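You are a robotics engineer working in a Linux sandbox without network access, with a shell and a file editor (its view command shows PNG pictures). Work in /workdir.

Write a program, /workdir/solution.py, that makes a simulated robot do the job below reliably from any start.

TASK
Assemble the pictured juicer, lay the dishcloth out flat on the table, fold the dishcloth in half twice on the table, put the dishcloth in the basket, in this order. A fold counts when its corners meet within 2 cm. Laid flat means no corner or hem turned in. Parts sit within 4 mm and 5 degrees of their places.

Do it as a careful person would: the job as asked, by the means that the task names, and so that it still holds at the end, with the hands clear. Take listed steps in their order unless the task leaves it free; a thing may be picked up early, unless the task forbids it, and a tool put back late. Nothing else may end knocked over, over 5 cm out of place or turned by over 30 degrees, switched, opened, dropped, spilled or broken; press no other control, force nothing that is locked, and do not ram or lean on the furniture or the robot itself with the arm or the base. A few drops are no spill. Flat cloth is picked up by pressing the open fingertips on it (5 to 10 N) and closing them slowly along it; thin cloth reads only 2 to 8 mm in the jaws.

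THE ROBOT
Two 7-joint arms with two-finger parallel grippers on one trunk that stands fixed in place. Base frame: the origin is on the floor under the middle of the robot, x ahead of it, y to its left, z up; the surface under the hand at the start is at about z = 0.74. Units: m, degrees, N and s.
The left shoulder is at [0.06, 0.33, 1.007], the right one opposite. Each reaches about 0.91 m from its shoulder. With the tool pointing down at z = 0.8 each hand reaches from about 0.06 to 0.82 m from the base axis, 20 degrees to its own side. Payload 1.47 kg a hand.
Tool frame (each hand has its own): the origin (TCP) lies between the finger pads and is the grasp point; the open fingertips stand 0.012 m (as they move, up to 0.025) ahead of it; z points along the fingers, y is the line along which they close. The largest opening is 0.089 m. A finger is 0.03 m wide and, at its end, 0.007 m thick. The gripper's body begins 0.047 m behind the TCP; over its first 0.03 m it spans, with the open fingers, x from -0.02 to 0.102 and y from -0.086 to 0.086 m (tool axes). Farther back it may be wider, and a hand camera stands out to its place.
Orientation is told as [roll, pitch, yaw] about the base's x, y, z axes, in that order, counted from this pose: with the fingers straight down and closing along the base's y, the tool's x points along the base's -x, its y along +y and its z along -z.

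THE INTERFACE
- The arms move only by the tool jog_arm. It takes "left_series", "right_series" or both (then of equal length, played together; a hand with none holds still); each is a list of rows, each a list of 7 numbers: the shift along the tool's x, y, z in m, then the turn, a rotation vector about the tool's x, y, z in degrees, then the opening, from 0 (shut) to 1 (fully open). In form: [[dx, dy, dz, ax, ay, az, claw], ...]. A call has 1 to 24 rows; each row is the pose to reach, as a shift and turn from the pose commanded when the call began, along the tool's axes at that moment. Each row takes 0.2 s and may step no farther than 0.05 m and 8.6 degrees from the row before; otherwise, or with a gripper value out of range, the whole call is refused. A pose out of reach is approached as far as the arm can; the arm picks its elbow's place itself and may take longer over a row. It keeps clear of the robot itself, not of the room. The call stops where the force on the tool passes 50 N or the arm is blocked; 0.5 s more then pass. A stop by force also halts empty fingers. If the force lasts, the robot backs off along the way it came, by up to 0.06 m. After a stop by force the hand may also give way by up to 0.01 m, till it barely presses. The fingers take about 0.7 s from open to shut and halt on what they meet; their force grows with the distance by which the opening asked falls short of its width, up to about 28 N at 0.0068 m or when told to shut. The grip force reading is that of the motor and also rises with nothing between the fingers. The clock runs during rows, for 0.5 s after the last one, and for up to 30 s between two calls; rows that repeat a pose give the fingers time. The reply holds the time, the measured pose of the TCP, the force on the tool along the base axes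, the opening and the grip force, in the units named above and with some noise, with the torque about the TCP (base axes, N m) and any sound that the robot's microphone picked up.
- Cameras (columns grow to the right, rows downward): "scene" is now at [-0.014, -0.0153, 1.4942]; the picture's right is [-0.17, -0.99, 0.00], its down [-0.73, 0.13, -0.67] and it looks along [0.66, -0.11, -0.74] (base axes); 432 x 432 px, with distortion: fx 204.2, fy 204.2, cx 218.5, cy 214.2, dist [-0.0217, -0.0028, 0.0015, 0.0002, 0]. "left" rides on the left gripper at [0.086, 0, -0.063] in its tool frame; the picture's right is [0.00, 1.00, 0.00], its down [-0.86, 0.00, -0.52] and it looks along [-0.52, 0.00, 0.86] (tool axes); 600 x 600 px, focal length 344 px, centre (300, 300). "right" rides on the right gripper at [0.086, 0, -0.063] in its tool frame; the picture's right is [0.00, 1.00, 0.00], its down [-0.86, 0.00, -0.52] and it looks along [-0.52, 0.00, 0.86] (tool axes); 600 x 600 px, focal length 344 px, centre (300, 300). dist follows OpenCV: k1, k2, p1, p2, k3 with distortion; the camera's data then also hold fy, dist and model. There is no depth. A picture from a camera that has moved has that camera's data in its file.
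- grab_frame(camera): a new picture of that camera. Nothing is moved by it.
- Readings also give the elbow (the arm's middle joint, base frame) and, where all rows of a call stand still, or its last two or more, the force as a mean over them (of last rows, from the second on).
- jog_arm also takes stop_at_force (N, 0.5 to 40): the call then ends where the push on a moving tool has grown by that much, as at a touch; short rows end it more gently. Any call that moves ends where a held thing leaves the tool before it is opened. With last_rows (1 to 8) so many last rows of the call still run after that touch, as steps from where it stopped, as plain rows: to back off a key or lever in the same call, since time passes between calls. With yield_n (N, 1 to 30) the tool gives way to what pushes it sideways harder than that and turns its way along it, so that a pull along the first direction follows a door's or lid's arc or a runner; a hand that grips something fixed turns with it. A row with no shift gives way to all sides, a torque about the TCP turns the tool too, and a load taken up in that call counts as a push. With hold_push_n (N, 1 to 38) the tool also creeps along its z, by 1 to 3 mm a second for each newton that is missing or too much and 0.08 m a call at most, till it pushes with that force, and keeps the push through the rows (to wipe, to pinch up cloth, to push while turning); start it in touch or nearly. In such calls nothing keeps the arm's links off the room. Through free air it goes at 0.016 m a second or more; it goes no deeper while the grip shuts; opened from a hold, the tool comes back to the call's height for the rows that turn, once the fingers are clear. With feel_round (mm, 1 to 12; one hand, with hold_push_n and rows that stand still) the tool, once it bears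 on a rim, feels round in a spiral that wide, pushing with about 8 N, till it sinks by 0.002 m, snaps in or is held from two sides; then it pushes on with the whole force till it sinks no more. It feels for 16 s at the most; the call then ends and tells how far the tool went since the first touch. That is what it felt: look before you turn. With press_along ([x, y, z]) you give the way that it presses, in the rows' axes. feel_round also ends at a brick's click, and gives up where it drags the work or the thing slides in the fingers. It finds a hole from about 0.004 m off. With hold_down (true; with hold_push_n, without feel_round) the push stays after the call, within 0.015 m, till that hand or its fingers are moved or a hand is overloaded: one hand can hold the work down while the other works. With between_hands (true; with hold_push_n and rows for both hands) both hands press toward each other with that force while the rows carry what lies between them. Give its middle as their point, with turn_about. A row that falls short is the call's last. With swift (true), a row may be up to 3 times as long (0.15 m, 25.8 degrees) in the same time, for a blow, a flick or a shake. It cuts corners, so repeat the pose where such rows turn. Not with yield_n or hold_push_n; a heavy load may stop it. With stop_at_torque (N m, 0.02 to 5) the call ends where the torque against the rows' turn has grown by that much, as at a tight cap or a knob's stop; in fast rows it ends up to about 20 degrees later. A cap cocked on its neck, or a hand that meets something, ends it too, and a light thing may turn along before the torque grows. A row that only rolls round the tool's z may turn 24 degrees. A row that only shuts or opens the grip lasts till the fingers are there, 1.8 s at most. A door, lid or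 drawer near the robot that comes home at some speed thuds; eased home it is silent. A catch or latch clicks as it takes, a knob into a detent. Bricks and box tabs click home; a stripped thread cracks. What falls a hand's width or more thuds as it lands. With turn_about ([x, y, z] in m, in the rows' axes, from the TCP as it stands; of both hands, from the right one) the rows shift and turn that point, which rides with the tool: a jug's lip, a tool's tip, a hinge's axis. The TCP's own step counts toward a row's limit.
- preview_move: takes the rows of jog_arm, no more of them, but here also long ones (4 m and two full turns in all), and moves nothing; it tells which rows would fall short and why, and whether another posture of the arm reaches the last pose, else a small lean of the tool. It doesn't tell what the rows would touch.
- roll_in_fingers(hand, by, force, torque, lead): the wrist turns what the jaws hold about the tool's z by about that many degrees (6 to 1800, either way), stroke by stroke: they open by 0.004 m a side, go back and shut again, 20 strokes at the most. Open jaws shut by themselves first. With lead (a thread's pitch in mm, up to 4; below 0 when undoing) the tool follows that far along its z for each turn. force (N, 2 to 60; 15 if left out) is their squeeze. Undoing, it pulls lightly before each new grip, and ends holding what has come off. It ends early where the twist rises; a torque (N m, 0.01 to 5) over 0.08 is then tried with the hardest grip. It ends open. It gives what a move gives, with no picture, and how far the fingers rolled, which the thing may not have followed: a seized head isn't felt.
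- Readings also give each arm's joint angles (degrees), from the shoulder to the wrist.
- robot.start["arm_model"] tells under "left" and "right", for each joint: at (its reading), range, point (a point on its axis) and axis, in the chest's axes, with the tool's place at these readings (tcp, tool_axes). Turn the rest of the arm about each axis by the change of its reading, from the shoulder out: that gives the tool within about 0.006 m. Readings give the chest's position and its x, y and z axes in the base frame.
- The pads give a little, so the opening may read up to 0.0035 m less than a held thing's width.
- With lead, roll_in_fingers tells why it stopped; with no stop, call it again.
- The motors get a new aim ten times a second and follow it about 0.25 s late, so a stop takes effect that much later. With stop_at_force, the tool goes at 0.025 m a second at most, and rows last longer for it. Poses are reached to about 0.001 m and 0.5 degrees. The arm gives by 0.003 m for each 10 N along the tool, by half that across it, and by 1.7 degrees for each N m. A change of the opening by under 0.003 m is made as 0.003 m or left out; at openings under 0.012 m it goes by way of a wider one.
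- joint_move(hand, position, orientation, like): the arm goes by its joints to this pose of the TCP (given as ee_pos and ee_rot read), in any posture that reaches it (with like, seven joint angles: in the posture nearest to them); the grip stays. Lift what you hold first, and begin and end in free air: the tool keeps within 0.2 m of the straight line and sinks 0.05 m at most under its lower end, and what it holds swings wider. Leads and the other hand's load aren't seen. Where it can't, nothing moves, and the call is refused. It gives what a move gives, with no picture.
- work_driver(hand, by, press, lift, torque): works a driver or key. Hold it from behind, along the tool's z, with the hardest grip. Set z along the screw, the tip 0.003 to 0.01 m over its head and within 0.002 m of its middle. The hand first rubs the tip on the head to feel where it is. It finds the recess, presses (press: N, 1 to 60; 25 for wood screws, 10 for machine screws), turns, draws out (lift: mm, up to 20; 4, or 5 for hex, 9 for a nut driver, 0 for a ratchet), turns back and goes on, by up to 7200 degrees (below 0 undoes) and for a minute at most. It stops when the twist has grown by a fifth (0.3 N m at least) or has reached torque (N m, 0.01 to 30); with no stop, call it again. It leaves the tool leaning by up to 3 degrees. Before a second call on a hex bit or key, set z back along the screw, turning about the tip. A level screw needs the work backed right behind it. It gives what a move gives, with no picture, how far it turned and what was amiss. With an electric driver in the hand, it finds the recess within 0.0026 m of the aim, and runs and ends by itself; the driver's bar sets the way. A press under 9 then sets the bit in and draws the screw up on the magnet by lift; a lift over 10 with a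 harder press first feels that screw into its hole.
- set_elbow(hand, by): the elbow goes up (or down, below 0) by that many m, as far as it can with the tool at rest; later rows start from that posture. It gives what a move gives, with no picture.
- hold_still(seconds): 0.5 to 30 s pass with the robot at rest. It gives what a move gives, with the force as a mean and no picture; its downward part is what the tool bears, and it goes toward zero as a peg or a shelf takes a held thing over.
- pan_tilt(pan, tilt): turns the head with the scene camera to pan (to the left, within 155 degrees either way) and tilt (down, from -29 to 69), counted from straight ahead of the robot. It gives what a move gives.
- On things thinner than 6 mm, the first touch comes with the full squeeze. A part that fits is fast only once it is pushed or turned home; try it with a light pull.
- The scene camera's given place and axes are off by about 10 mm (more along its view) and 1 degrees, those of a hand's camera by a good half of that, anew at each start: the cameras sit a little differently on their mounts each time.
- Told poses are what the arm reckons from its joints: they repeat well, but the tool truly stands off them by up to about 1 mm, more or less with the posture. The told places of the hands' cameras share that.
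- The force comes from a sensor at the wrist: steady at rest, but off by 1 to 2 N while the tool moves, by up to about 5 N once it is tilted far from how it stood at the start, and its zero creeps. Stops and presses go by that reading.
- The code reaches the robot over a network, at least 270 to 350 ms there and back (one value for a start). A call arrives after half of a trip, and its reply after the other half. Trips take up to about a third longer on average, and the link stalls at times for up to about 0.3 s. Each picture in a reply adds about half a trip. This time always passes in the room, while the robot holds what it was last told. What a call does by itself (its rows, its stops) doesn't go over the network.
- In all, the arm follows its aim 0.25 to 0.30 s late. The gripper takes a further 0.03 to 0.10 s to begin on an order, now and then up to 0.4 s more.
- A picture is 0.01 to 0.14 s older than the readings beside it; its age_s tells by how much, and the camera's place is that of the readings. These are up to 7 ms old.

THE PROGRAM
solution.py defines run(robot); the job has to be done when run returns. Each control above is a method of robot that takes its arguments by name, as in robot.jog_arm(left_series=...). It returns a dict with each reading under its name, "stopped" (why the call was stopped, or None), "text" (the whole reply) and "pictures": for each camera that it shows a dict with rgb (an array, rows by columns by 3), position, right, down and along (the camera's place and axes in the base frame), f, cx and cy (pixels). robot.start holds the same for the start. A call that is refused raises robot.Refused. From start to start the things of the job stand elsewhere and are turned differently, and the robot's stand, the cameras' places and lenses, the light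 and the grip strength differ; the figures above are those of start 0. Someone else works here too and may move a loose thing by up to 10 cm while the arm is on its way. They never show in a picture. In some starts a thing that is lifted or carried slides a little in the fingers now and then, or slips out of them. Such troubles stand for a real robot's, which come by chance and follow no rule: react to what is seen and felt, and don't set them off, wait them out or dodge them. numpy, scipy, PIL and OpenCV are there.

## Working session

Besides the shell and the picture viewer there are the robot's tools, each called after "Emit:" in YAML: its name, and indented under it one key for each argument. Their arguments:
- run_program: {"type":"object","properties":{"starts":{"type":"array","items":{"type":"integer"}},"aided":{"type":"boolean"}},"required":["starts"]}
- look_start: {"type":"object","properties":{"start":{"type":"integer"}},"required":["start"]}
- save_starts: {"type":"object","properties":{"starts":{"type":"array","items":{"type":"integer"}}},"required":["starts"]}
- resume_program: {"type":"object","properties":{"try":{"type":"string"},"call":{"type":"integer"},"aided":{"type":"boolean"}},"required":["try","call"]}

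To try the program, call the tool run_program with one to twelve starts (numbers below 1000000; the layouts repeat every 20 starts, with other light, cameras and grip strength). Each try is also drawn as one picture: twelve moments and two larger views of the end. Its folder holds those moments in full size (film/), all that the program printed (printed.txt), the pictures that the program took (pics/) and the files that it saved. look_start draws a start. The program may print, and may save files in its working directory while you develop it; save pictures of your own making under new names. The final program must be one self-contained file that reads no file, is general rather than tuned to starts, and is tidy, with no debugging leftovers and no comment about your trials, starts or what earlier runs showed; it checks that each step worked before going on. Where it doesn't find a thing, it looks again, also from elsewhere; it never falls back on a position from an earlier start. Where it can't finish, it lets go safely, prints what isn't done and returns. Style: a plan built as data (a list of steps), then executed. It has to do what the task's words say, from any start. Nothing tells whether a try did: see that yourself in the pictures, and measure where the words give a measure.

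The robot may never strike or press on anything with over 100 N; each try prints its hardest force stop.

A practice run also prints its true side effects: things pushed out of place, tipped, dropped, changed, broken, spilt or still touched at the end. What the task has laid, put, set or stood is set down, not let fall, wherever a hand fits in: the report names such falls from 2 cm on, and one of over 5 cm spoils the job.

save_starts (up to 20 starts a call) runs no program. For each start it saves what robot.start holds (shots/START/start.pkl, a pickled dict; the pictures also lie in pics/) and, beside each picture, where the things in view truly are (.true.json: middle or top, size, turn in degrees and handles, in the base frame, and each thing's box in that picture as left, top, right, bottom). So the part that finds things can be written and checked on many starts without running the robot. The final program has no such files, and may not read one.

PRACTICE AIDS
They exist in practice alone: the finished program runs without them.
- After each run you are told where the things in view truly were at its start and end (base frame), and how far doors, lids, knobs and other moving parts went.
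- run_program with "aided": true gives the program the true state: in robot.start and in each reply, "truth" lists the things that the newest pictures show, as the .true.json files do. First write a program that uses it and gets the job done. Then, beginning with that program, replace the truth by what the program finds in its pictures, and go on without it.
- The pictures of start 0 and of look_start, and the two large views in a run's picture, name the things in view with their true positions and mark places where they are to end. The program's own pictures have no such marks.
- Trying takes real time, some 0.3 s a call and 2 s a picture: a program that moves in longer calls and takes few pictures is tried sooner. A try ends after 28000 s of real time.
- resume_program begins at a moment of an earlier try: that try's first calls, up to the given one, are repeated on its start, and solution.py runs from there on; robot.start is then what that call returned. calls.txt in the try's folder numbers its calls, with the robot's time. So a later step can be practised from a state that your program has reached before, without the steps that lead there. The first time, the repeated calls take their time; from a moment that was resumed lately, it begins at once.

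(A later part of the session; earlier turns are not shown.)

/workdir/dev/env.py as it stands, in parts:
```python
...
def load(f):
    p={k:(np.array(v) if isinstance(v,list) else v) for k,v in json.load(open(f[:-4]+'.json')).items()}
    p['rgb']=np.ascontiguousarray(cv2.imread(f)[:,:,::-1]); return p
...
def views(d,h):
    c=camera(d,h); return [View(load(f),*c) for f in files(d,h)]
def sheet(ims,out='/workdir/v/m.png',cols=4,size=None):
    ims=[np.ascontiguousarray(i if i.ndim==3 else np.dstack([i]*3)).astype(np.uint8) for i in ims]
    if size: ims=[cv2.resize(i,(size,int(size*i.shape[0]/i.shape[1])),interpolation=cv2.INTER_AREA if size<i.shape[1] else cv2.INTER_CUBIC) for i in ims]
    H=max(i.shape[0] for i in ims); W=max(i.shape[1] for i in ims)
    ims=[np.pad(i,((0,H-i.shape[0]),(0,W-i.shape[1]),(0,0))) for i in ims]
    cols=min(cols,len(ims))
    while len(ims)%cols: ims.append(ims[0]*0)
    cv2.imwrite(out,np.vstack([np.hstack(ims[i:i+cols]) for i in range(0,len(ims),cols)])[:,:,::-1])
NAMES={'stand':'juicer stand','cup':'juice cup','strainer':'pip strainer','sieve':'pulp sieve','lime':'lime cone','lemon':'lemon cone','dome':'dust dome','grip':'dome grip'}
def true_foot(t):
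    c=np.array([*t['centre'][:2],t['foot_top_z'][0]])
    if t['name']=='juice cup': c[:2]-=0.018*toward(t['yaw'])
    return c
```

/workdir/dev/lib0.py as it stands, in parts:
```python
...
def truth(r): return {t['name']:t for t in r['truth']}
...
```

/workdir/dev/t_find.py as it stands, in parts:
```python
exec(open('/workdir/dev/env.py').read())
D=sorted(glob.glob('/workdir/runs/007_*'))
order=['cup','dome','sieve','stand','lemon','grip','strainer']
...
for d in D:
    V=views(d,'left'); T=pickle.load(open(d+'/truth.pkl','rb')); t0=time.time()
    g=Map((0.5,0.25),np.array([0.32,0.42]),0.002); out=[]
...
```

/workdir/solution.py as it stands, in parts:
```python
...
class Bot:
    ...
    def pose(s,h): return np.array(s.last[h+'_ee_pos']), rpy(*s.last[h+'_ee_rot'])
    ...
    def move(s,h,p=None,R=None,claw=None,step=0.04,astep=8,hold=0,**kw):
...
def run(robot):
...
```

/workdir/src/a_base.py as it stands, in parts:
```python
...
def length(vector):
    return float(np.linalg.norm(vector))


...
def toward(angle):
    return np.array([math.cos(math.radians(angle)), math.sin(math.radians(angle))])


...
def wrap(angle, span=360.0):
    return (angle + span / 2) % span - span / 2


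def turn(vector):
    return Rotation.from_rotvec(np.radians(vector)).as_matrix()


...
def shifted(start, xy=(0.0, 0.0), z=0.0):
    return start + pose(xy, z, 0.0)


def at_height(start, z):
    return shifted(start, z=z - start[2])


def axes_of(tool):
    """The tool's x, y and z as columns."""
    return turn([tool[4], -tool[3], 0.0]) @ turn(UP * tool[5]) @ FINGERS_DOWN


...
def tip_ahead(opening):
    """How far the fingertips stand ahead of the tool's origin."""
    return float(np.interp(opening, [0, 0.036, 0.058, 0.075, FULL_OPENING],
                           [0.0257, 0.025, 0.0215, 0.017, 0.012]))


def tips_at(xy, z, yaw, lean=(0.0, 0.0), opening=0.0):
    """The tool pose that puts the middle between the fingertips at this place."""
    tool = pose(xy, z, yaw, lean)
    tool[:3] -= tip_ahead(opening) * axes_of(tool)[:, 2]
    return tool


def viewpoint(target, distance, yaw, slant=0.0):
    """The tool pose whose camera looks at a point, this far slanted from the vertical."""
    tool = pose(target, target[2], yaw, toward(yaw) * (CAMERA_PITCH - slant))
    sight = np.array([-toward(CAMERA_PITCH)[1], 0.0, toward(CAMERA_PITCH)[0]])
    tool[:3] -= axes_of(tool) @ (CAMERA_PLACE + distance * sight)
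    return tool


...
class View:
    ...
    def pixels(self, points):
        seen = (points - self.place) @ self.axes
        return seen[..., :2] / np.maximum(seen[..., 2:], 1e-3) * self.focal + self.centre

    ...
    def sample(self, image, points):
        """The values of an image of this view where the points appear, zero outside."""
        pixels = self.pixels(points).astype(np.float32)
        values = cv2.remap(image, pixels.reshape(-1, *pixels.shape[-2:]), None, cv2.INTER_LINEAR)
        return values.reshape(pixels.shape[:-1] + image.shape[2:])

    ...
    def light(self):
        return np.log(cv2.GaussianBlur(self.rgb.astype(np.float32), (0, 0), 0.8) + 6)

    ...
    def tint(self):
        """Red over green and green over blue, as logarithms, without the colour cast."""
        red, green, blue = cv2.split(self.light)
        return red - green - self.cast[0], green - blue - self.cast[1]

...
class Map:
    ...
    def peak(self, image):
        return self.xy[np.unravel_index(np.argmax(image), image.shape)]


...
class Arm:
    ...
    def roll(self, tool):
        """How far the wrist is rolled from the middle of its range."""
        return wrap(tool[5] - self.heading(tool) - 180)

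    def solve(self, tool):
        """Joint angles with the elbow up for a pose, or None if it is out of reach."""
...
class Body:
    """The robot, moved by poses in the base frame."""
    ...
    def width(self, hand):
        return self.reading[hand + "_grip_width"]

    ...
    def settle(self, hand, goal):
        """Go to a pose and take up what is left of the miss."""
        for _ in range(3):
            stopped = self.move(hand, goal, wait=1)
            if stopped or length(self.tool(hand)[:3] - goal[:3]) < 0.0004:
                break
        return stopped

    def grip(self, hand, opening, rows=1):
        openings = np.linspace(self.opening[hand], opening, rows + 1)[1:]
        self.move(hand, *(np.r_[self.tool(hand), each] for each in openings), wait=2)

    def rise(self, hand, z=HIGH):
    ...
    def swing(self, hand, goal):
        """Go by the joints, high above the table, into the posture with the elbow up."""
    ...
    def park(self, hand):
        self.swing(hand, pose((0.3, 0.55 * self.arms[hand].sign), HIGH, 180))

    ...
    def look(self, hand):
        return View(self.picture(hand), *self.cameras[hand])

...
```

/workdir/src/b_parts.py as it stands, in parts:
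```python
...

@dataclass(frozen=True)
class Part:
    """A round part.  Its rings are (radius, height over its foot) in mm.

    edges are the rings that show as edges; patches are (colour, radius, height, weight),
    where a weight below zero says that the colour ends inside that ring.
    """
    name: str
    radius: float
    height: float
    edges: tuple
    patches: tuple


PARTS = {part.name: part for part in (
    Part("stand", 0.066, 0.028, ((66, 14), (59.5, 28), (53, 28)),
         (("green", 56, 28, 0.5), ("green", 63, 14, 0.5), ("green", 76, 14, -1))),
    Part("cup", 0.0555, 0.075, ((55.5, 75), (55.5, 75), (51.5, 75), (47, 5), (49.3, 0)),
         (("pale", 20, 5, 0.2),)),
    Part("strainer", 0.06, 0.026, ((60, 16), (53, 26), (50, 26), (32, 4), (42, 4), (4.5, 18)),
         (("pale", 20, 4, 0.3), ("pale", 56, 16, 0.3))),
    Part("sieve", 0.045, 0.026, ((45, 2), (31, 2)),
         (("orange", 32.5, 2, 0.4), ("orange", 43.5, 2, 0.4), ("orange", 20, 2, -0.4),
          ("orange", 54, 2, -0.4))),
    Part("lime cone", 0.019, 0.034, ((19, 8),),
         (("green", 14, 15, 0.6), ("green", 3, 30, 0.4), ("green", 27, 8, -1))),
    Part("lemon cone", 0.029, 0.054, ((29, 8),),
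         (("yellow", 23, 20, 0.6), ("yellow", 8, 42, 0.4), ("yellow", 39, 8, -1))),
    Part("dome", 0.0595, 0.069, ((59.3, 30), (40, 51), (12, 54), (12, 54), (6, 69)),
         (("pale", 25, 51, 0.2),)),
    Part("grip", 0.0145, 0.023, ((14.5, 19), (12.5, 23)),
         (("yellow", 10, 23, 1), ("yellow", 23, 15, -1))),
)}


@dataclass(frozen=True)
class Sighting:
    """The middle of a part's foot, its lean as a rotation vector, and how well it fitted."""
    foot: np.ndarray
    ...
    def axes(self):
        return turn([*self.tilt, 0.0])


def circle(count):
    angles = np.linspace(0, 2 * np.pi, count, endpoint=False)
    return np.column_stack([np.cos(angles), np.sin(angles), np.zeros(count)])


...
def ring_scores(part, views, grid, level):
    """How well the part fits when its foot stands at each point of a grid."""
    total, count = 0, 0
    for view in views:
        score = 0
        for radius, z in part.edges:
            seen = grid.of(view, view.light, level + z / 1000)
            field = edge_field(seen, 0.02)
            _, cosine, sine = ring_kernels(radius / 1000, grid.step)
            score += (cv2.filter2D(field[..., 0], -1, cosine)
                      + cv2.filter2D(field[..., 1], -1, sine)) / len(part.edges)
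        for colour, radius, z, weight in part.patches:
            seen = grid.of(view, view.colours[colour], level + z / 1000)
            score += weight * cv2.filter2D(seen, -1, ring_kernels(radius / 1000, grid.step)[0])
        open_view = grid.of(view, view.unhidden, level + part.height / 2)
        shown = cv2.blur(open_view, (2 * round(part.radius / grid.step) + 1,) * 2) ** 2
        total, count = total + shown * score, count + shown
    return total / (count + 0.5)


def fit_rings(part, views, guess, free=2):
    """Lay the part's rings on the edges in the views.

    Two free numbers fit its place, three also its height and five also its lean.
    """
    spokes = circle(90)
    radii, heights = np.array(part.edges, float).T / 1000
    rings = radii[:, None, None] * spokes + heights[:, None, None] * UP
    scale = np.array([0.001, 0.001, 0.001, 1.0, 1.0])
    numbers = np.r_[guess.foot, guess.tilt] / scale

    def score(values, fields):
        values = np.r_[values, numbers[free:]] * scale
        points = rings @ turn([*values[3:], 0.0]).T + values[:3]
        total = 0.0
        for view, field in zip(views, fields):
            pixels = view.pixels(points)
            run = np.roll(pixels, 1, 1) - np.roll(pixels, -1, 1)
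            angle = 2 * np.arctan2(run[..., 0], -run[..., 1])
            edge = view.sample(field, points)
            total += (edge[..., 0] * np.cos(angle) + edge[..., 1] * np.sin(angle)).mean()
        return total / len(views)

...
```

```bash
cd /workdir && cat > dev/prof3.py <<'E'
exec(open('/workdir/dev/env.py').read())
D=sorted(glob.glob('/workdir/runs/007_*'))
order=['cup','dome','sieve','stand','lemon','grip','strainer']
P={k.split()[0]:v for k,v in PARTS.items()}
rs=np.arange(2,70,0.25); zs=np.arange(80,-3,-0.5); sp=circle(48)
maps={n:[] for n in P}
for d in D:
    V=views(d,'left'); T=pickle.load(open(d+'/truth.pkl','rb'))
    for n,p in P.items():
        c=true_foot(T[NAMES[n]]); v=V[5+order.index(n if n!='lime' else 'grip')]
        c=fit_rings(p,[v],Sighting(c)).foot
        pts=c+0.001*(rs[None,:,None,None]*sp+zs[:,None,None,None]*UP)
        for v in V[5:]+V[:5]:
            uv=v.pixels(c)
            if not(80<uv[0]<520 and 80<uv[1]<370): continue
            px=v.pixels(pts); run=np.roll(px,1,2)-np.roll(px,-1,2); a=2*np.arctan2(run[...,0],-run[...,1])
            e=v.sample(v.edges,pts.reshape(len(zs),-1,3)).reshape(*a.shape,2)
            maps[n].append((e[...,0]*np.cos(a)+e[...,1]*np.sin(a)).mean(-1))
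ims=[]
for n in P:
    m=np.mean(maps[n],0)
    pk=(m==cv2.dilate(m,np.ones((13,7))))&(m>0.15)
    print(n,len(maps[n]),[(float(rs[j]),float(zs[i]),round(float(m[i,j]),2)) for i,j in sorted(zip(*np.nonzero(pk)),key=lambda ij:-m[ij])[:9]],'min',[(float(rs[j]),float(zs[i]),round(float(m[i,j]),2)) for i,j in [np.unravel_index(m.argmin(),m.shape)]])
    im=cv2.applyColorMap((np.clip(m/m.max()*0.75+0.25,0,1)*255).astype(np.uint8),cv2.COLORMAP_INFERNO)[:,:,::-1]; im=cv2.resize(im,None,fx=1.25,fy=2.5)
    cv2.putText(im,n,(5,15),0,0.5,(255,255,255))
    for r in range(10,70,10): cv2.putText(im,'|%d'%r,(int((r-rs[0])*5)-2,im.shape[0]-3),0,0.4,(255,255,255))
    for z in range(0,80,10): cv2.putText(im,'-%d'%z,(0,int((zs[0]-z)*5)+4),0,0.4,(255,255,255))
    ims.append(im)
sheet(ims)
E
python3 dev/prof3.py
```

```text
stand 14 [(51.75, 23.0, 0.81), (50.5, 17.5, 0.78), (53.25, 26.5, 0.77), (53.75, 9.5, 0.76), (59.5, 27.5, 0.75), (54.75, 15.5, 0.74), (64.0, 16.5, 0.71), (65.0, -2.0, 0.64), (49.0, 50.0, 0.45)] min [(27.0, 3.5, -0.04)]
cup 43 [(50.0, 0.5, 0.5), (47.0, 5.0, 0.49), (52.0, 74.5, 0.43), (55.5, 75.0, 0.43), (46.75, 33.5, 0.15)] min [(7.75, 67.5, -0.02)]
strainer 34 [(60.25, 15.5, 0.83), (50.25, 25.5, 0.74), (53.25, 25.0, 0.64), (52.75, 21.5, 0.63), (46.75, 4.0, 0.6), (3.25, 19.5, 0.57), (50.75, 6.5, 0.52), (52.25, 11.0, 0.52), (57.75, -2.5, 0.49)] min [(36.0, 7.5, -0.6)]
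sieve 25 [(31.0, 2.5, 0.73), (45.25, 2.0, 0.71), (43.5, 25.5, 0.19)] min [(38.25, 3.5, -0.4)]
lime 28 [(19.25, 8.0, 0.82), (8.0, 26.5, 0.41), (2.0, 33.5, 0.31)] min [(66.0, 1.5, -0.09)]
lemon 41 [(29.0, 10.0, 0.82), (2.0, 54.0, 0.56), (12.75, 43.5, 0.27)] min [(7.0, 47.5, -0.15)]
dome 48 [(12.0, 54.0, 0.71), (5.0, 68.5, 0.59), (59.0, 30.5, 0.49), (39.75, 51.0, 0.45), (6.5, 55.5, 0.43), (38.25, 46.5, 0.38), (55.0, 29.5, 0.34), (59.25, -1.5, 0.33), (56.75, 25.5, 0.31)] min [(5.5, 22.5, -0.03)]
grip 29 [(12.25, 22.0, 0.8), (15.0, 15.0, 0.78), (30.75, 31.0, 0.15)] min [(8.75, 74.5, -0.08)]
```

View /workdir/v/m.png

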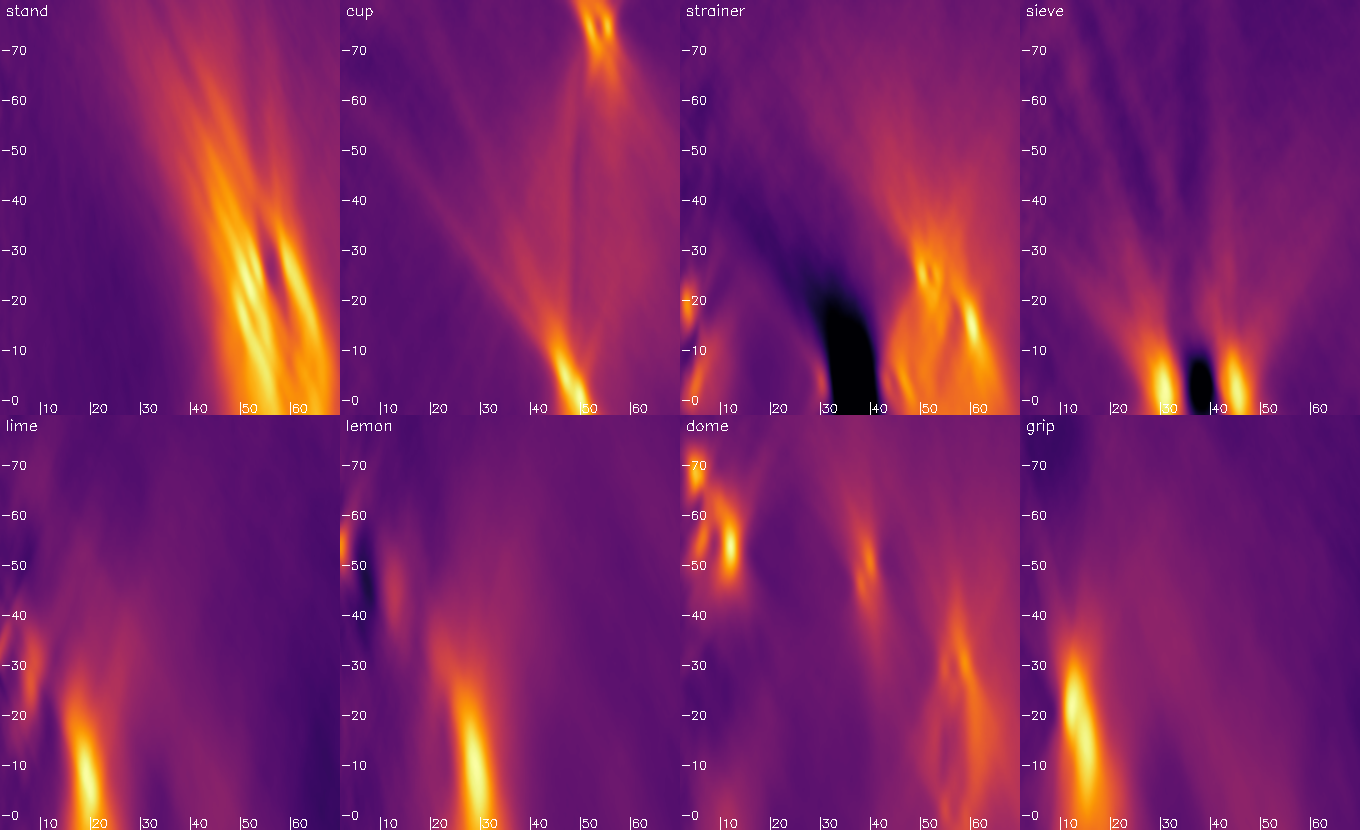

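```bash
cd /workdir && python3 - <<'E'
s=open('src/b_parts.py').read()
a=s.index('@dataclass(frozen=True)\nclass Part'); b=s.index('@dataclass(frozen=True)\nclass Sighting')
s=s[:a]+'''@dataclass(frozen=True)
class Part:
    """A round part.  Its rings are given by radius and height over its foot, in mm.

    edges are (radius, height, weight); a weight below zero marks a ring of radial slots.
    patches are (colour, radius, height, weight); below zero, the colour must be absent.
    """
    name: str
    radius: float
    height: float
    edges: tuple
    patches: tuple


STAND = Part("stand", 0.066, 0.028, ((59.5, 27.5, 0.45), (53.25, 27, 0.35), (65, 13, 0.2)),
             (("green", 56, 28, 0.4), ("green", 62, 14, 0.4), ("green", 76, 14, -0.8)))
CUP = Part("cup", 0.0555, 0.075, ((55.5, 75, 0.4), (52, 74.5, 0.4), (47, 5, 0.3), (50, 0.5, 0.3)),
           (("pale", 20, 5, 0.2),))
STRAINER = Part("strainer", 0.06, 0.026,
                ((60.25, 15.5, 0.3), (50.25, 25.5, 0.2), (53.25, 25, 0.15), (46.75, 4, 0.1),
                 (36, 4, -0.35)),
                (("pale", 20, 4, 0.15), ("pale", 56, 16, 0.15)))
SIEVE = Part("sieve", 0.045, 0.026, ((45.25, 2, 0.45), (31, 2.5, 0.45), (38.25, 3, -0.1)),
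             (("orange", 32.5, 2, 0.3), ("orange", 43.5, 2, 0.3), ("orange", 20, 2, -0.3),
              ("orange", 54, 2, -0.3)))
LIME = Part("lime cone", 0.019, 0.034, ((19.25, 8, 0.8), (8, 26.5, 0.1), (2, 33.5, 0.1)),
            (("green", 14, 15, 0.4), ("green", 3, 30, 0.2), ("green", 27, 8, -0.6)))
LEMON = Part("lemon cone", 0.029, 0.054, ((29, 10, 0.85), (2, 54, 0.15)),
             (("yellow", 23, 20, 0.4), ("yellow", 8, 42, 0.2), ("yellow", 39, 8, -0.6)))
DOME = Part("dome", 0.0595, 0.069,
            ((59, 30.5, 0.35), (39.75, 51, 0.3), (12, 54, 0.4), (5, 68.5, 0.2)),
            (("pale", 25, 51, 0.2),))
GRIP = Part("grip", 0.0145, 0.023, ((15, 15, 0.45), (12.25, 22, 0.55)),
            (("yellow", 10, 23, 0.6), ("yellow", 23, 15, -0.6)))
PARTS = (STAND, CUP, STRAINER, SIEVE, LIME, LEMON, DOME, GRIP)


'''+s[b:]
s=s.replace('''        for radius, z in part.edges:''','''        for radius, z, weight in part.edges:''')
s=s.replace('''            score += (cv2.filter2D(field[..., 0], -1, cosine)
                      + cv2.filter2D(field[..., 1], -1, sine)) / len(part.edges)''','''            score += weight * (cv2.filter2D(field[..., 0], -1, cosine)
                               + cv2.filter2D(field[..., 1], -1, sine))''')
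s=s.replace('''    radii, heights = np.array(part.edges, float).T / 1000
    rings = radii[:, None, None] * spokes + heights[:, None, None] * UP''','''    radii, heights, weights = np.array(part.edges, float).T
    rings = (radii[:, None, None] * spokes + heights[:, None, None] * UP) / 1000''')
s=s.replace('''(edge[..., 0] * np.cos(angle) + edge[..., 1] * np.sin(angle)).mean()''','''weights @ (edge[..., 0] * np.cos(angle) + edge[..., 1] * np.sin(angle)).mean(1)''')
s+='''

def best_bearing(views, images, seen, points, weights):
    """The turn about a part's axis at which weighted points (mm) meet the highest values."""
    angles = np.arange(-180, 180, 0.5)
    places = np.einsum("tab,pb->tpa", turn(angles[:, None] * UP), np.array(points) / 1000)
    places = places @ seen.axes.T + seen.foot
    score = 0
    for view, image in zip(views, images):
        shown = view.sample(view.unhidden, places).min(1) > 0.9
        if shown.any():
            values = view.sample(image, places) @ weights
            score += np.where(shown, values - np.median(values[shown]), 0)
    return float(angles[np.argmax(score)])


def handle_bearing(views, cup):
    """Where the cup's white handle points."""
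    path = ((62, 64), (68, 64), (74, 63), (80, 60), (84, 52), (85, 44))
    points = [(r, side, z) for side in (-2, 2, -13, 13) for r, z in path]
    images = [view.light[..., 2].copy() for view in views]
    return best_bearing(views, images, cup, points, np.repeat([1, 1, -1, -1], len(path)))


def tab_bearing(views, sieve):
    """Where one of the sieve's two upright tabs stands."""
    points = list(itertools.product((-43, -40, -37, -34, 34, 37, 40, 43), (-1, 1), (9, 14, 19, 24)))
    images = [np.clip(view.tint[0], 0.3, 0.9) for view in views]
    return best_bearing(views, images, sieve, points, np.ones(len(points)))
'''
open('src/b_parts.py','w').write(s)
E
cat > dev/t_find.py <<'E'
exec(open('/workdir/dev/env.py').read())
D=sorted(glob.glob('/workdir/runs/007_*'))
order=['cup','dome','sieve','stand','lemon','grip','strainer']
P={v.name.split()[0]:v for v in PARTS}
R={n:[] for n in P}
for d in D:
    V=views(d,'left'); T=pickle.load(open(d+'/truth.pkl','rb')); t0=time.time()
    g=Map((0.5,0.25),np.array([0.32,0.42]),0.002); out=[]
    for n,p in P.items():
        c=true_foot(T[NAMES[n]])
        s=ring_scores(p,V[:5],g,0.743); xy=g.peak(s)
        far=np.linalg.norm(g.xy-c[:2],axis=-1)>0.02
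        v=V[5+order.index(n if n!='lime' else 'grip')]
        g2=Map(c[:2],0.12,0.0015); s2=ring_scores(p,[v],g2,0.743); far2=np.linalg.norm(g2.xy-c[:2],axis=-1)>0.02
        f=fit_rings(p,[v],Sighting(np.r_[xy,c[2]]))
        f3=fit_rings(p,[v]+V[:5],Sighting(np.r_[f.foot[:2],0.742]),3)
        R[n].append([length(xy-c[:2])*1e3,s[~far].max(),s[far].max(),s2[~far2].max(),s2[far2].max(),f.score,*(f.foot-c)[:2]*1e3,(f3.foot-c)[2]*1e3])
        if n=='cup': print(d[-7:],'handle',handle_bearing([v],f),handle_bearing([v,V[0]],f),handle_bearing(V[:5],f),T[NAMES[n]]['yaw'],end=' ')
        if n=='sieve': print('tab',*[wrap(a-T[NAMES[n]]['yaw'],180) for a in (tab_bearing([v],f),tab_bearing([v,V[0]],f),tab_bearing(V[:5],f))])
off=np.mean([np.array(R[n])[:,6:8] for n in R],0)
np.set_printoptions(precision=2)
for n in R:
    a=np.array(R[n]); a[:,6:8]-=off; print(n.ljust(9),'min',a.min(0),'\n          max',a.max(0))
E
python3 dev/t_find.py
```

```text
_start0 handle 8.5 10.5 10.5 10.0 tab -2.0 -1.0 0.5
start14 handle 155.0 14.0 14.5 15.0 tab 0.0 0.0 -2.5
start16 handle 84.0 83.5 82.0 83.0 tab -1.5 0.0 0.5
_start3 handle 8.5 10.0 10.0 10.0 tab 1.0 0.5 -0.5
_start5 handle 9.0 10.0 11.0 10.0 tab 2.0 2.0 2.0
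_start7 handle 8.5 10.5 10.5 10.0 tab -1.0 0.0 2.0
stand     min [  1.41   1.     0.65   1.04   0.36   0.75  -0.78  -0.26 -14.24] 
          max [3.16 1.47 0.82 1.08 0.44 0.77 0.3  0.   1.04]
cup       min [ 0.74  0.82  0.54  0.78  0.3   0.76 -0.6  -0.4  -0.56] 
          max [ 2.88  1.02  0.75  0.82  0.37  0.83 -0.05  0.33  0.9 ]
strainer  min [ 0.    0.87  0.53  0.78  0.29  0.72 -0.55  0.   -0.9 ] 
          max [2.24 1.06 0.57 0.82 0.32 0.79 0.14 0.44 1.11]
sieve     min [ 1.    1.08  0.36  0.74  0.14  0.79 -0.42 -0.56 -1.51] 
          max [2.83 1.15 0.39 0.84 0.17 0.82 0.64 0.5  0.95]
lime      min [ 0.    1.19  0.54  0.91  0.32  0.66 -0.51 -0.75  0.42] 
          max [ 2.24  1.35  0.6   0.97  0.37  0.73  0.55 -0.05  0.86]
lemon     min [ 0.    1.23  0.53  1.    0.26  0.81 -0.01 -0.26 -0.51] 
          max [2.   1.37 0.6  1.02 0.38 0.85 0.63 0.16 0.54]
dome      min [ 1.    0.93  0.48  0.75  0.32  0.67 -0.19 -0.04 -0.68] 
          max [2.24 1.01 0.53 0.77 0.36 0.76 0.69 0.64 0.94]
grip      min [ 1.    1.14  0.58  0.95  0.48  0.83 -0.11 -0.34 -0.32] 
          max [2.24 1.28 0.74 1.01 0.55 0.86 0.29 0.13 1.6 ]
```

```bash
cd /workdir && cat > dev/hook.py <<'E'


# ---- practice-only logging ----
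import pickle, time, traceback, sys
np.set_printoptions(precision=4, suppress=True, linewidth=200)
LOG = open("log.txt", "w", buffering=1)
NAMES={'stand':'juicer stand','cup':'juice cup','strainer':'pip strainer','sieve':'pulp sieve','lime cone':'lime cone','lemon cone':'lemon cone','dome':'dust dome','grip':'dome grip'}
def log(*a): print(*a, file=LOG)
class Spy:
    def __init__(s, robot):
        s._r = robot; s.start = robot.start; s.Refused = robot.Refused; s.n = 0; s.truth = {}; s.t = 0; s.hist=[]; s.t0=time.time(); s.note(robot.start)
    def note(s, r):
        for t in r.get('truth') or []: s.truth[t['name']] = t
        if r.get('truth'): s.hist.append((s.n, r['truth']))
    def __getattr__(s, name):
        f = getattr(s._r, name)
        def call(**kw):
            try: r = f(**kw)
            except s.Refused as e:
                s.n += 1; log(f'  #{s.n} {name} REFUSED', e); raise
            s.n += 1; s.note(r); s.t = r.get('time_s', s.t)
            if name == 'grab_frame': log(f'  #{s.n} pic', kw['camera']); return r
            hs = [h for h in HANDS if h + '_series' in kw or kw.get('hand') == h] or ['left']
            o = {k: v for k, v in kw.items() if k not in ('left_series', 'right_series', 'position', 'orientation', 'like', 'hand')}
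            extra = [l for l in r['text'].split('\n') if not l.startswith(('left_', 'right_', 'time_s', 'chest', 'head', 'truth')) and l.strip() and 'all rows' not in l.lower()]
            log(f'  #{s.n} {s.t} {name[:5]}', len(kw.get(hs[0] + '_series', [])), o or '', *[f"{h[0]} {r[h+'_ee_pos']} {r[h+'_ee_rot']} F{r.get(h+'_mean force', r[h+'_wrist_force'])} w{r[h+'_grip_width']}" for h in hs], 'STOP ' + r['stopped'] if r['stopped'] else '', ' | '.join(extra)[:300], {k:v for k,v in r.items() if k not in s.start and k not in ('truth','stopped','text') and 'mean' not in k} or '')
            return r
        return call
    def foot(s, part):
        t = s.truth.get(NAMES[part.name])
        if not t: return None
        c = np.array([*t['centre'][:2], t['foot_top_z'][0]])
        if part.name == 'cup': c[:2] -= 0.018 * toward(t['yaw'])
        return c, t['tilt'], t['yaw']
def run(robot):
    global SPY
    SPY = Spy(robot)
    try: experiment(SPY)
    except Exception:
        log(traceback.format_exc()); print(traceback.format_exc()[-600:])
    finally:
        pickle.dump(SPY.hist, open('truth.pkl', 'wb'))
        if BODIES: pickle.dump(BODIES[0].cameras, open('cameras.pkl', 'wb'))
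        log('wall', round(time.time() - SPY.t0), 'sim', SPY.t)
BODIES = []
_init = Body.__init__
def _init2(self, robot): _init(self, robot); BODIES.append(self)
Body.__init__ = _init2
E
cat > dev/build.sh <<'E'
#!/bin/bash
# build.sh [experiment file]: with a file, a practice build; without, the final program
cd /workdir
if [ -n "$1" ]; then cat src/*.py dev/hook.py "$1" > solution.py; else cat src/*.py | grep -v '^ *log(' > solution.py; fi
python3 -m py_compile solution.py && rm -rf __pycache__
E
chmod +x dev/build.sh
cat > src/c_juicer.py <<'E'


# ---------------------------------------------------------------- assembling the juicer

@dataclass(frozen=True)
class Fitting:
    """How a part is taken and where it sits.

    The fingertips reach down to `tips` over its foot and `aside` from its axis, around a
    spot `width` thick.  Seated, its foot is `seat` over the foot of `base`, the part that
    centres it; it first meets that part `lead` higher.  `push` is the force that seats it.
    """
    part: Part
    base: Part
    seat: float
    lead: float
    tips: float
    width: float
    aside: float = 0.0
    push: float = 0.0


TRAY = TABLE + 0.004
CUP_TAPER = 4.5
HANDLE_BEARING = -90.0
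PART_SURVEY = (((0.45, 0.3), 0.46, 40, 31), ((0.48, 0.25), 0.42, 90, 10), ((0.45, 0.35), 0.42, 180, 0),
               ((0.5, 0.1), 0.46, 180, -20), ((0.45, 0.15), 0.42, 260, 10))
CLOTH_SURVEY = (((0.45, -0.3), 0.42, 180, 0), ((0.6, -0.15), 0.47, 180, -25), ((0.5, -0.1), 0.42, 100, 10),
                ((0.5, -0.15), 0.42, 260, 10), ((0.55, -0.1), 0.48, 320, 31))


def survey(body, hand, stations):
    return body.survey(hand, [viewpoint((*xy, TABLE), *rest) for xy, *rest in stations])


def hand_points(tool, opening):
    """Points on the outside of the fingers and under the gripper's body."""
    tip = tip_ahead(opening)
    fingers = [(x, side * (opening / 2 + thick), tip - back) for x in (-0.015, 0, 0.015) for side in (-1, 1)
               for back, thick in ((0, 0.007), (0.02, 0.012), (0.04, 0.024), (0.059, 0.042))]
    body = itertools.product(np.linspace(-0.02, 0.102, 7), np.linspace(-0.05, 0.05, 5), [-0.047])
    return np.array([*fingers, *body]) @ axes_of(tool).T + tool[:3]


class Juicer:
    """The parts, where they were last seen, and the work of the left hand on them."""

    def __init__(self, body):
        self.body = body
        self.seen, self.stack, self.views = {}, [STAND], []
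        self.handle = self.tab = None

    def search(self):
        """Find the stand and all loose parts from high above."""
        self.views = survey(self.body, "left", PART_SURVEY)
        grid = Map((0.5, 0.22), np.array([0.34, 0.5]), 0.002)
        for part in PARTS:
            if part is STAND or part not in self.stack:
                scores = ring_scores(part, self.views, grid, TRAY)
                self.seen[part] = Sighting(np.r_[grid.peak(scores), TRAY], scores.max())

    def watch(self):
        """Put the right hand's camera beside the stand."""
        self.body.swing("right", viewpoint(self.seen[STAND].foot + 0.08 * UP, 0.36, 90, 58))

    def over(self, part, yaw):
        """A picture from straight above a part."""
        foot = self.seen[part].foot
        tool = viewpoint(foot + part.height * UP, 0.19, yaw)
        self.travel(tool, FULL_OPENING)
        return self.body.look("left")

    def travel(self, goal, opening=None, hanging=0.0):
        """Take the left hand to a pose, over all parts on the way."""
        body, start = self.body, self.body.tool("left")
        level = max(self.seen[part].foot[2] + part.height for part in self.seen) + 0.045 + hanging
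        way = [at_height(start, level)] if start[2] < level else []
        way += [np.r_[at_height(goal, max(level, goal[2])), opening or body.opening["left"]]]
        way += [goal] if goal[2] < level else []
        body.move("left", *way)

    def clearance(self, part, tool, opening):
        points, least = hand_points(tool, opening), 0.02
        for other, seen in self.seen.items():
            if other is not part:
                radius = 0.092 if other is CUP else other.radius
                beside = np.linalg.norm(points[:, :2] - seen.foot[:2], axis=1) - radius
                least = min(least, np.maximum(beside, points[:, 2] - seen.foot[2] - other.height).min())
        return least
E
cat > dev/x1.py <<'E'
FIT = (Fitting(CUP, STAND, 0.014, 0.014, 0.050, 0.006, aside=0.0528),
       Fitting(STRAINER, CUP, 0.062, 0.013, 0.006, 0.009),
       Fitting(SIEVE, STRAINER, 0.004, 0.022, 0.007, 0.004, aside=0.030),
       Fitting(LIME, STRAINER, 0.004, 0.014, 0.004, 0.038, push=20),
       Fitting(LEMON, STRAINER, 0.004, 0.014, 0.0045, 0.058),
       Fitting(DOME, STRAINER, 0.016, 0.010, 0.0555, 0.012),
       Fitting(GRIP, DOME, 0.054, 0.015, 0.004, 0.029, push=20))
def experiment(robot):
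    b = Body(robot); J = Juicer(b); H='left'
    b.park('right'); J.search(); b.park('left'); survey(b, 'right', CLOTH_SURVEY); J.watch()
    b.swing(H, viewpoint(J.seen[STAND].foot, 0.42, 180))
    def measure(part, yaw, free=2):
        v = J.over(part, yaw); g = J.seen[part]
        grid = Map(g.foot, 0.01, 0.001)
        g = replace(g, foot=np.r_[grid.peak(ring_scores(part, [v], grid, g.foot[2])), g.foot[2]])
        J.seen[part] = fit_rings(part, [v], g, free); log('measure', part.name, J.seen[part], robot.foot(part)); return v
    for p in (STAND, SIEVE): J.seen[p].foot[2] = TABLE
    measure(STAND, 180)
    for f in FIT:
        part = f.part; log('=====', part.name)
        v = measure(part, 90 if part is SIEVE else 180); s = J.seen[part]; lean = np.zeros(2)
        opening = f.width + (0.022 if f.width < 0.02 else 0.014)
        if part is CUP:
            h = handle_bearing([v] + J.views, s); log('handle', h)
            side = h + 180; yaw = h - 90; twist = HANDLE_BEARING - h; lean = toward(h) * CUP_TAPER
        elif part is SIEVE:
            t = wrap(tab_bearing([v] + J.views, s), 180); log('tab', t)
            side = yaw = t if t > -15 else t + 180; twist = HANDLE_BEARING + 180 - yaw
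        else:
            side = 0; twist = 0
            ys = {LIME: [180], LEMON: [180]}.get(part, np.arange(90, 271, 15))
            yaw = max(ys, key=lambda y: J.clearance(part, tips_at(s.foot, s.foot[2] + f.tips, y, opening=opening), opening) - 1e-5 * abs(y - 180))
        tool = tips_at(s.foot[:2] + f.aside * toward(side), s.foot[2] + f.tips, yaw, lean, f.width)
        log('grasp', tool, 'clear', J.clearance(part, tool, opening))
        J.travel(at_height(tool, s.foot[2] + part.height + 0.085), FULL_OPENING); v2 = b.look(H)
        log('two views', fit_rings(part, [v, v2], s, 3), fit_rings(part, [v, v2], s, 5))
        b.settle(H, np.r_[at_height(tool, s.foot[2] + part.height + 0.032), opening])
        b.move(H, tool, stop_at_force=8); b.settle(H, tool)
        b.grip(H, 0, rows=4); held = b.tool(H); log('held', b.width(H), robot.foot(part))
        b.move(H, shifted(held, z=0.03), step=0.01); b.look(H); log('lifted', b.width(H), robot.foot(part))
        base = J.seen[f.base]; goal = base.foot + f.seat * UP
        Rz = turn(UP * twist)
        seat = pose(goal + Rz @ (held[:3] - s.foot), 0, held[5] + twist, Rz[:2, :2] @ held[3:5]); seat[2] = goal[2] + held[2] - s.foot[2]
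        top = max(J.seen[p].foot[2] + p.height for p in J.stack)
        above = shifted(seat, z=top - goal[2] + 0.01)
        J.travel(above, hanging=f.tips); b.settle(H, above); b.look(H); b.look('right'); log('above', robot.foot(part), robot.foot(f.base))
        b.move(H, shifted(seat, z=-0.012), stop_at_force=4, step=0.003)
        log('touch at', round((b.tool(H)[2] - seat[2]) * 1000, 1), robot.foot(part))
        if f.push:
            b.move(H, shifted(seat, z=-0.016), stop_at_force=f.push, step=0.002)
            log('pushed to', round((b.tool(H)[2] - seat[2]) * 1000, 1), robot.foot(part))
        b.look('right')
        b.grip(H, f.width + 0.008, rows=2)
        b.move(H, at_height(b.tool(H), max(top, goal[2] + part.height) + 0.05))
        J.stack.append(part); J.seen[part] = Sighting(goal)
        measure(part, 180); b.look('right')
        log('placed', part.name, [(p.name, robot.foot(p)) for p in J.stack])
    b.rise(H); b.park(H); b.look('right')
E
dev/build.sh dev/x1.py
```

```text
(no output)
```

Emit:
run_program:
  starts: [3]
  aided: true

```text
start 3: the program ran to its end; ended at 14 s after 9 calls; force stops 0; side effects: none; picture: runs/008_start3/film.png
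truly, at the start (base frame, m): juicer stand middle [0.431, 0.0, 0.754], turned -69.0 degrees; juice cup middle [0.583, 0.385, 0.781], turned 10.0 degrees; pip strainer middle [0.388, 0.391, 0.757], turned 116.0 degrees; pulp sieve middle [0.639, 0.078, 0.753], turned -153.0 degrees; lemon cone middle [0.47, 0.26, 0.771], turned -90.0 degrees; dust dome middle [0.587, 0.24, 0.778], turned -90.0 degrees; lime cone middle [0.41, 0.212, 0.761], turned -90.0 degrees; dome grip middle [0.375, 0.276, 0.755], turned -90.0 degrees; dishcloth middle [0.461, -0.316, 0.755], its own corners [[0.603, -0.265, 0.741], [0.547, -0.415, 0.741], [0.363, -0.303, 0.744], [0.382, -0.164, 0.741]], 42% lying open; table top [0.685, 0.215, 0.74], turned 90.0 degrees; linen tray top [0.8, -0.346, 0.745], turned -98.0 degrees; draining tray middle [0.495, 0.312, 0.746], turned -90.0 degrees
truly, at the end (base frame, m): juicer stand middle [0.431, 0.0, 0.754], turned -69.0 degrees; juice cup middle [0.583, 0.385, 0.781], turned 10.0 degrees; pip strainer middle [0.388, 0.391, 0.757], turned 116.0 degrees; pulp sieve middle [0.639, 0.078, 0.753], turned -153.0 degrees; lemon cone middle [0.47, 0.26, 0.771], turned -90.0 degrees; dust dome middle [0.587, 0.24, 0.778], turned -90.0 degrees; lime cone middle [0.41, 0.212, 0.761], turned -90.0 degrees; dome grip middle [0.375, 0.276, 0.755], turned -90.0 degrees; dishcloth middle [0.461, -0.316, 0.755], its own corners [[0.603, -0.265, 0.741], [0.547, -0.415, 0.741], [0.363, -0.303, 0.744], [0.382, -0.164, 0.741]], 42% lying open; table top [0.685, 0.215, 0.74], turned 90.0 degrees; linen tray top [0.8, -0.346, 0.745], turned -98.0 degrees; leaflet middle [0.815, 0.07, 0.873], turned -90.0 degrees; draining tray middle [0.495, 0.312, 0.746],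 turned -90.0 degrees
ine 619, in search
    self.views = survey(self.body, "left", PART_SURVEY)
                 ~~~~~~^^^^^^^^^^^^^^^^^^^^^^^^^^^^^^^^
  File "solution.py", line 597, in survey
    return body.survey(hand, [viewpoint((*xy, TABLE), *rest) for xy, *rest in stations])
           ~~~~~~~~~~~^^^^^^^^^^^^^^^^^^^^^^^^^^^^^^^^^^^^^^^^^^^^^^^^^^^^^^^^^^^^^^^^^^
  File "solution.py", line 412, in survey
    self.swing(hand, tool)
    ~~~~~~~~~~^^^^^^^^^^^^
  File "solution.py", line 391, in swing
    raise Trouble(f"the {hand} hand cannot reach a pose")
<run_path>.Trouble: the left hand cannot reach a pose
```

```bash
cd /workdir && cat runs/008_start3/log.txt | cut -c1-260 | head; cat > dev/t_ik.py <<'E'
exec(open('/workdir/dev/env.py').read())
for s in (3,0):
  st=pickle.load(open(f'shots/{s}/start.pkl','rb'))
  for h,S in (('left',PART_SURVEY),('right',CLOTH_SURVEY)):
    A=Arm(st,h)
    for xy,*r in S:
        t=viewpoint((*xy,TABLE),*r); t0=time.time(); print(h,t,round(A.roll(t)),A.solve(t),round(time.time()-t0,3))
E
python3 dev/t_ik.py
```

```text
  #1 1.4 jog_a 3  r [0.4363, -0.1528, 1.1205] [0.1, -0.1, 0.1] F[0.3, 0.0, -0.1] w0.0888  right joints allow a turn about the tool's z of: [330.0, -80.0] {"right joints allow a turn about the tool's z of": [330.0, -80.0]}
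  #2 4.9 joint 0  r [0.3001, -0.5502, 1.12] [0.2, 0.2, 179.9] F[-0.3, 0.0, -0.4] w0.0888   
  #3 6.2 jog_a 2  l [0.4134, 0.2077, 1.0707] [0.0, 0.0, 0.1] F[0.3, 0.0, -0.3] w0.0888  left joints allow a turn about the tool's z of: [20.0, -360.0] {"left joints allow a turn about the tool's z of": [20.0, -360.0]}
  #4 8.1 joint 0  l [0.3331, 0.2019, 1.0701] [-0.1, -0.1, 40.1] F[0.5, -0.6, -0.3] w0.0888   
  #5 9.1 jog_a 1  l [0.333, 0.2022, 1.0702] [-0.1, -0.1, 40.0] F[0.59, -0.29, -0.27] w0.0888  left joints allow a turn about the tool's z of: [150.0, -360.0] {"left joints allow a turn about the tool's z of": [150.0, -360.0]}
  #6 pic left
  #7 12.4 joint 0  l [0.4805, 0.0207, 0.9691] [0.2, -21.2, 89.8] F[0.7, -0.3, 0.0] w0.0888   
  #8 13.4 jog_a 1  l [0.4804, 0.021, 0.9693] [0.2, -21.2, 89.8] F[0.51, -0.1, 0.19] w0.0888  left joints allow a turn about the tool's z of: [140.0, -230.0] {"left joints allow a turn about the tool's z of": [140.0, -230.0]}
  #9 pic left
Traceback (most recent call last):
left [ 0.3334  0.2022  1.0706  0.0766  0.0643 40.    ] -115 [  25.1301  -34.6033    0.0263  130.9183   -0.0751   83.6437 -114.8579] 0.007
left [ 0.48    0.021   0.9696  0.     21.1    90.    ] -54 [ 44.3888  21.5607  -1.3213  87.8483 -14.7989  85.499  -43.8096] 0.003
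left [  0.7153   0.35     0.9264 -31.1      0.     180.    ] -2 None 0.016
left [  0.8527   0.1      0.8298 -51.1      0.     180.    ] 16 None 0.015
left [  0.4898   0.3755   0.9696  -3.664  -20.7794 260.    ] 74 [-15.3283  -0.4775  -0.3598 117.3491  19.7522  73.5979  56.9175] 0.003
right [  0.7153  -0.3      0.9264 -31.1      0.     180.    ] -3 None 0.015
right [  0.9692  -0.15     0.7992 -56.1      0.     180.    ] -11 None 0.015
right [  0.5398  -0.3255   0.9696  -3.664   20.7794 100.    ] -81 [ -9.0475   6.5164   0.4697 109.4129  20.9315  72.2401  63.5527] 0.003
right [  0.5398   0.0755   0.9696  -3.664  -20.7794 260.    ] 40 None 0.015
right [  0.4255   0.0045   1.0877   0.0766  -0.0643 320.    ] 98 [ 42.4958   3.4561  -0.0016  93.04    -0.1024  83.4891 -97.4774] 0.003
left [ 0.3334  0.2022  1.0706  0.0766  0.0643 40.    ] -115 [  25.1106  -34.6272    0.0256  130.9145   -0.0792   83.6656 -114.8807] 0.003
left [ 0.48    0.021   0.9696  0.     21.1    90.    ] -54 [ 44.3782  21.5055  -1.3192  87.8939 -14.8038  85.4997 -43.8245] 0.003
left [  0.7153   0.35     0.9264 -31.1      0.     180.    ] -2 None 0.015
left [  0.8527   0.1      0.8298 -51.1      0.     180.    ] 16 None 0.015
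left [  0.4898   0.3755   0.9696  -3.664  -20.7794 260.    ] 74 [-15.3322  -0.5297  -0.3634 117.3726  19.7462  73.6221  56.9127] 0.003
right [  0.7153  -0.3      0.9264 -31.1      0.     180.    ] -3 None 0.015
right [  0.9692  -0.15     0.7992 -56.1      0.     180.    ] -11 None 0.015
right [  0.5398  -0.3255   0.9696  -3.664   20.7794 100.    ] -81 [ -9.0232   6.5015   0.4687 109.4104  20.9415  72.2326  63.587 ] 0.002
right [  0.5398   0.0755   0.9696  -3.664  -20.7794 260.    ] 40 None 0.012
right [  0.4255   0.0045   1.0877   0.0766  -0.0643 320.    ] 98 [ 42.5018   3.4513  -0.0021  93.0353  -0.0949  83.4844 -97.4623] 0.002
```

```bash
cd /workdir && sed -i 's/toward(yaw) \* (CAMERA_PITCH - slant))/toward(yaw) * (slant - CAMERA_PITCH))/' src/a_base.py && python3 - <<'E'
s=open('/workdir/dev/hook.py').read()
s=s.replace("and 'all rows' not in l.lower()]","and 'all rows' not in l.lower() and 'joints allow' not in l]").replace("and 'mean' not in k}","and 'mean' not in k and 'allow' not in k}")
open('/workdir/dev/hook.py','w').write(s)
E
python3 dev/t_ik.py | head -10; dev/build.sh dev/x1.py
```

```text
left [ 0.3343  0.2029  1.0711 -0.0766 -0.0643 40.    ] -115 [  24.8491  -34.4172   -0.0171  130.6924    0.0824   83.7682 -115.1919] 0.005
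left [  0.48     0.2346   1.0639  -0.     -21.1     90.    ] -77 [  3.9438 -11.449   -1.8684 115.6504  21.3725  75.9792 -93.1765] 0.003
left [  0.4089   0.35     1.0616  31.1     -0.     180.    ] -3 [ -3.3109 -50.7898  -0.8315 153.3778   1.9869  46.3945  -5.0041] 0.003
left [  0.3377   0.1      1.0658  51.1     -0.     180.    ] 40 [ 40.4441 -48.7985  15.5509 155.7188 -40.169   45.9498  76.0934] 0.003
left [  0.4527   0.1651   1.0639   3.664   20.7794 260.    ] 103 [ 32.6693  -4.7715   0.898  107.0584 -19.2206  86.6683 116.1864] 0.003
right [  0.4089  -0.3      1.0616  31.1     -0.     180.    ] -5 [  5.0014 -50.6285   1.261  153.2684  -2.9969  46.4443   7.554 ] 0.004
right [  0.4057  -0.15     1.0594  56.1     -0.     180.    ] -27 [ 15.4308 -50.1184  18.6291 161.9389 -38.9491  22.0644  64.7218] 0.003
right [  0.5027  -0.1151   1.0639   3.664  -20.7794 100.    ] -106 [ 35.6917   8.962   -0.5028  90.7908 -18.9254  89.5993 116.9031] 0.003
right [  0.5027  -0.1349   1.0639   3.664   20.7794 260.    ] 56 [ 16.8006  -7.2952  -1.1831 113.1135  20.6061  66.1404 -71.4473] 0.003
right [  0.4264   0.0037   1.0883  -0.0766   0.0643 320.    ] 98 [ 42.2606   3.5255  -0.0009  92.8581   0.097   83.6281 -97.7343] 0.003
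```

Emit:
run_program:
  starts: [3]
  aided: true

```text
start 3: the program ran to its end; ended at 366 s after 226 calls; force stops 0; side effects: lp jug on the floor; picture: runs/009_start3/film.png
truly, at the start (base frame, m): juicer stand middle [0.431, 0.0, 0.754], turned -69.0 degrees; juice cup middle [0.583, 0.385, 0.781], turned 10.0 degrees; pip strainer middle [0.388, 0.391, 0.757], turned 116.0 degrees; pulp sieve middle [0.639, 0.078, 0.753], turned -153.0 degrees; lemon cone middle [0.47, 0.26, 0.771], turned -90.0 degrees; dust dome middle [0.587, 0.24, 0.778], turned -90.0 degrees; lime cone middle [0.41, 0.212, 0.761], turned -90.0 degrees; dome grip middle [0.375, 0.276, 0.755], turned -90.0 degrees; dishcloth middle [0.461, -0.316, 0.755], its own corners [[0.603, -0.265, 0.741], [0.547, -0.415, 0.741], [0.363, -0.303, 0.744], [0.382, -0.164, 0.741]], 42% lying open; table top [0.685, 0.215, 0.74], turned 90.0 degrees; linen tray top [0.8, -0.346, 0.745], turned -98.0 degrees; draining tray middle [0.495, 0.312, 0.746], turned -90.0 degrees
truly, at the end (base frame, m): juicer stand middle [0.432, -0.001, 0.754], turned -69.0 degrees; juice cup middle [0.391, 0.13, 0.037], turned 56.0 degrees; pip strainer middle [0.431, -0.001, 0.769], turned 102.0 degrees; pulp sieve middle [0.624, 0.091, 0.753], turned -154.0 degrees; lemon cone middle [0.437, 0.028, 0.792], turned -59.0 degrees; dust dome middle [0.431, 0.0, 0.806], turned -90.0 degrees; lime cone middle [0.443, -0.029, 0.773], turned 177.0 degrees; dome grip middle [0.431, 0.0, 0.84], turned -90.0 degrees; dishcloth middle [0.461, -0.316, 0.755], its own corners [[0.603, -0.265, 0.741], [0.547, -0.415, 0.741], [0.363, -0.303, 0.744], [0.382, -0.164, 0.741]], 42% lying open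; table top [0.685, 0.215, 0.74], turned 90.0 degrees
```

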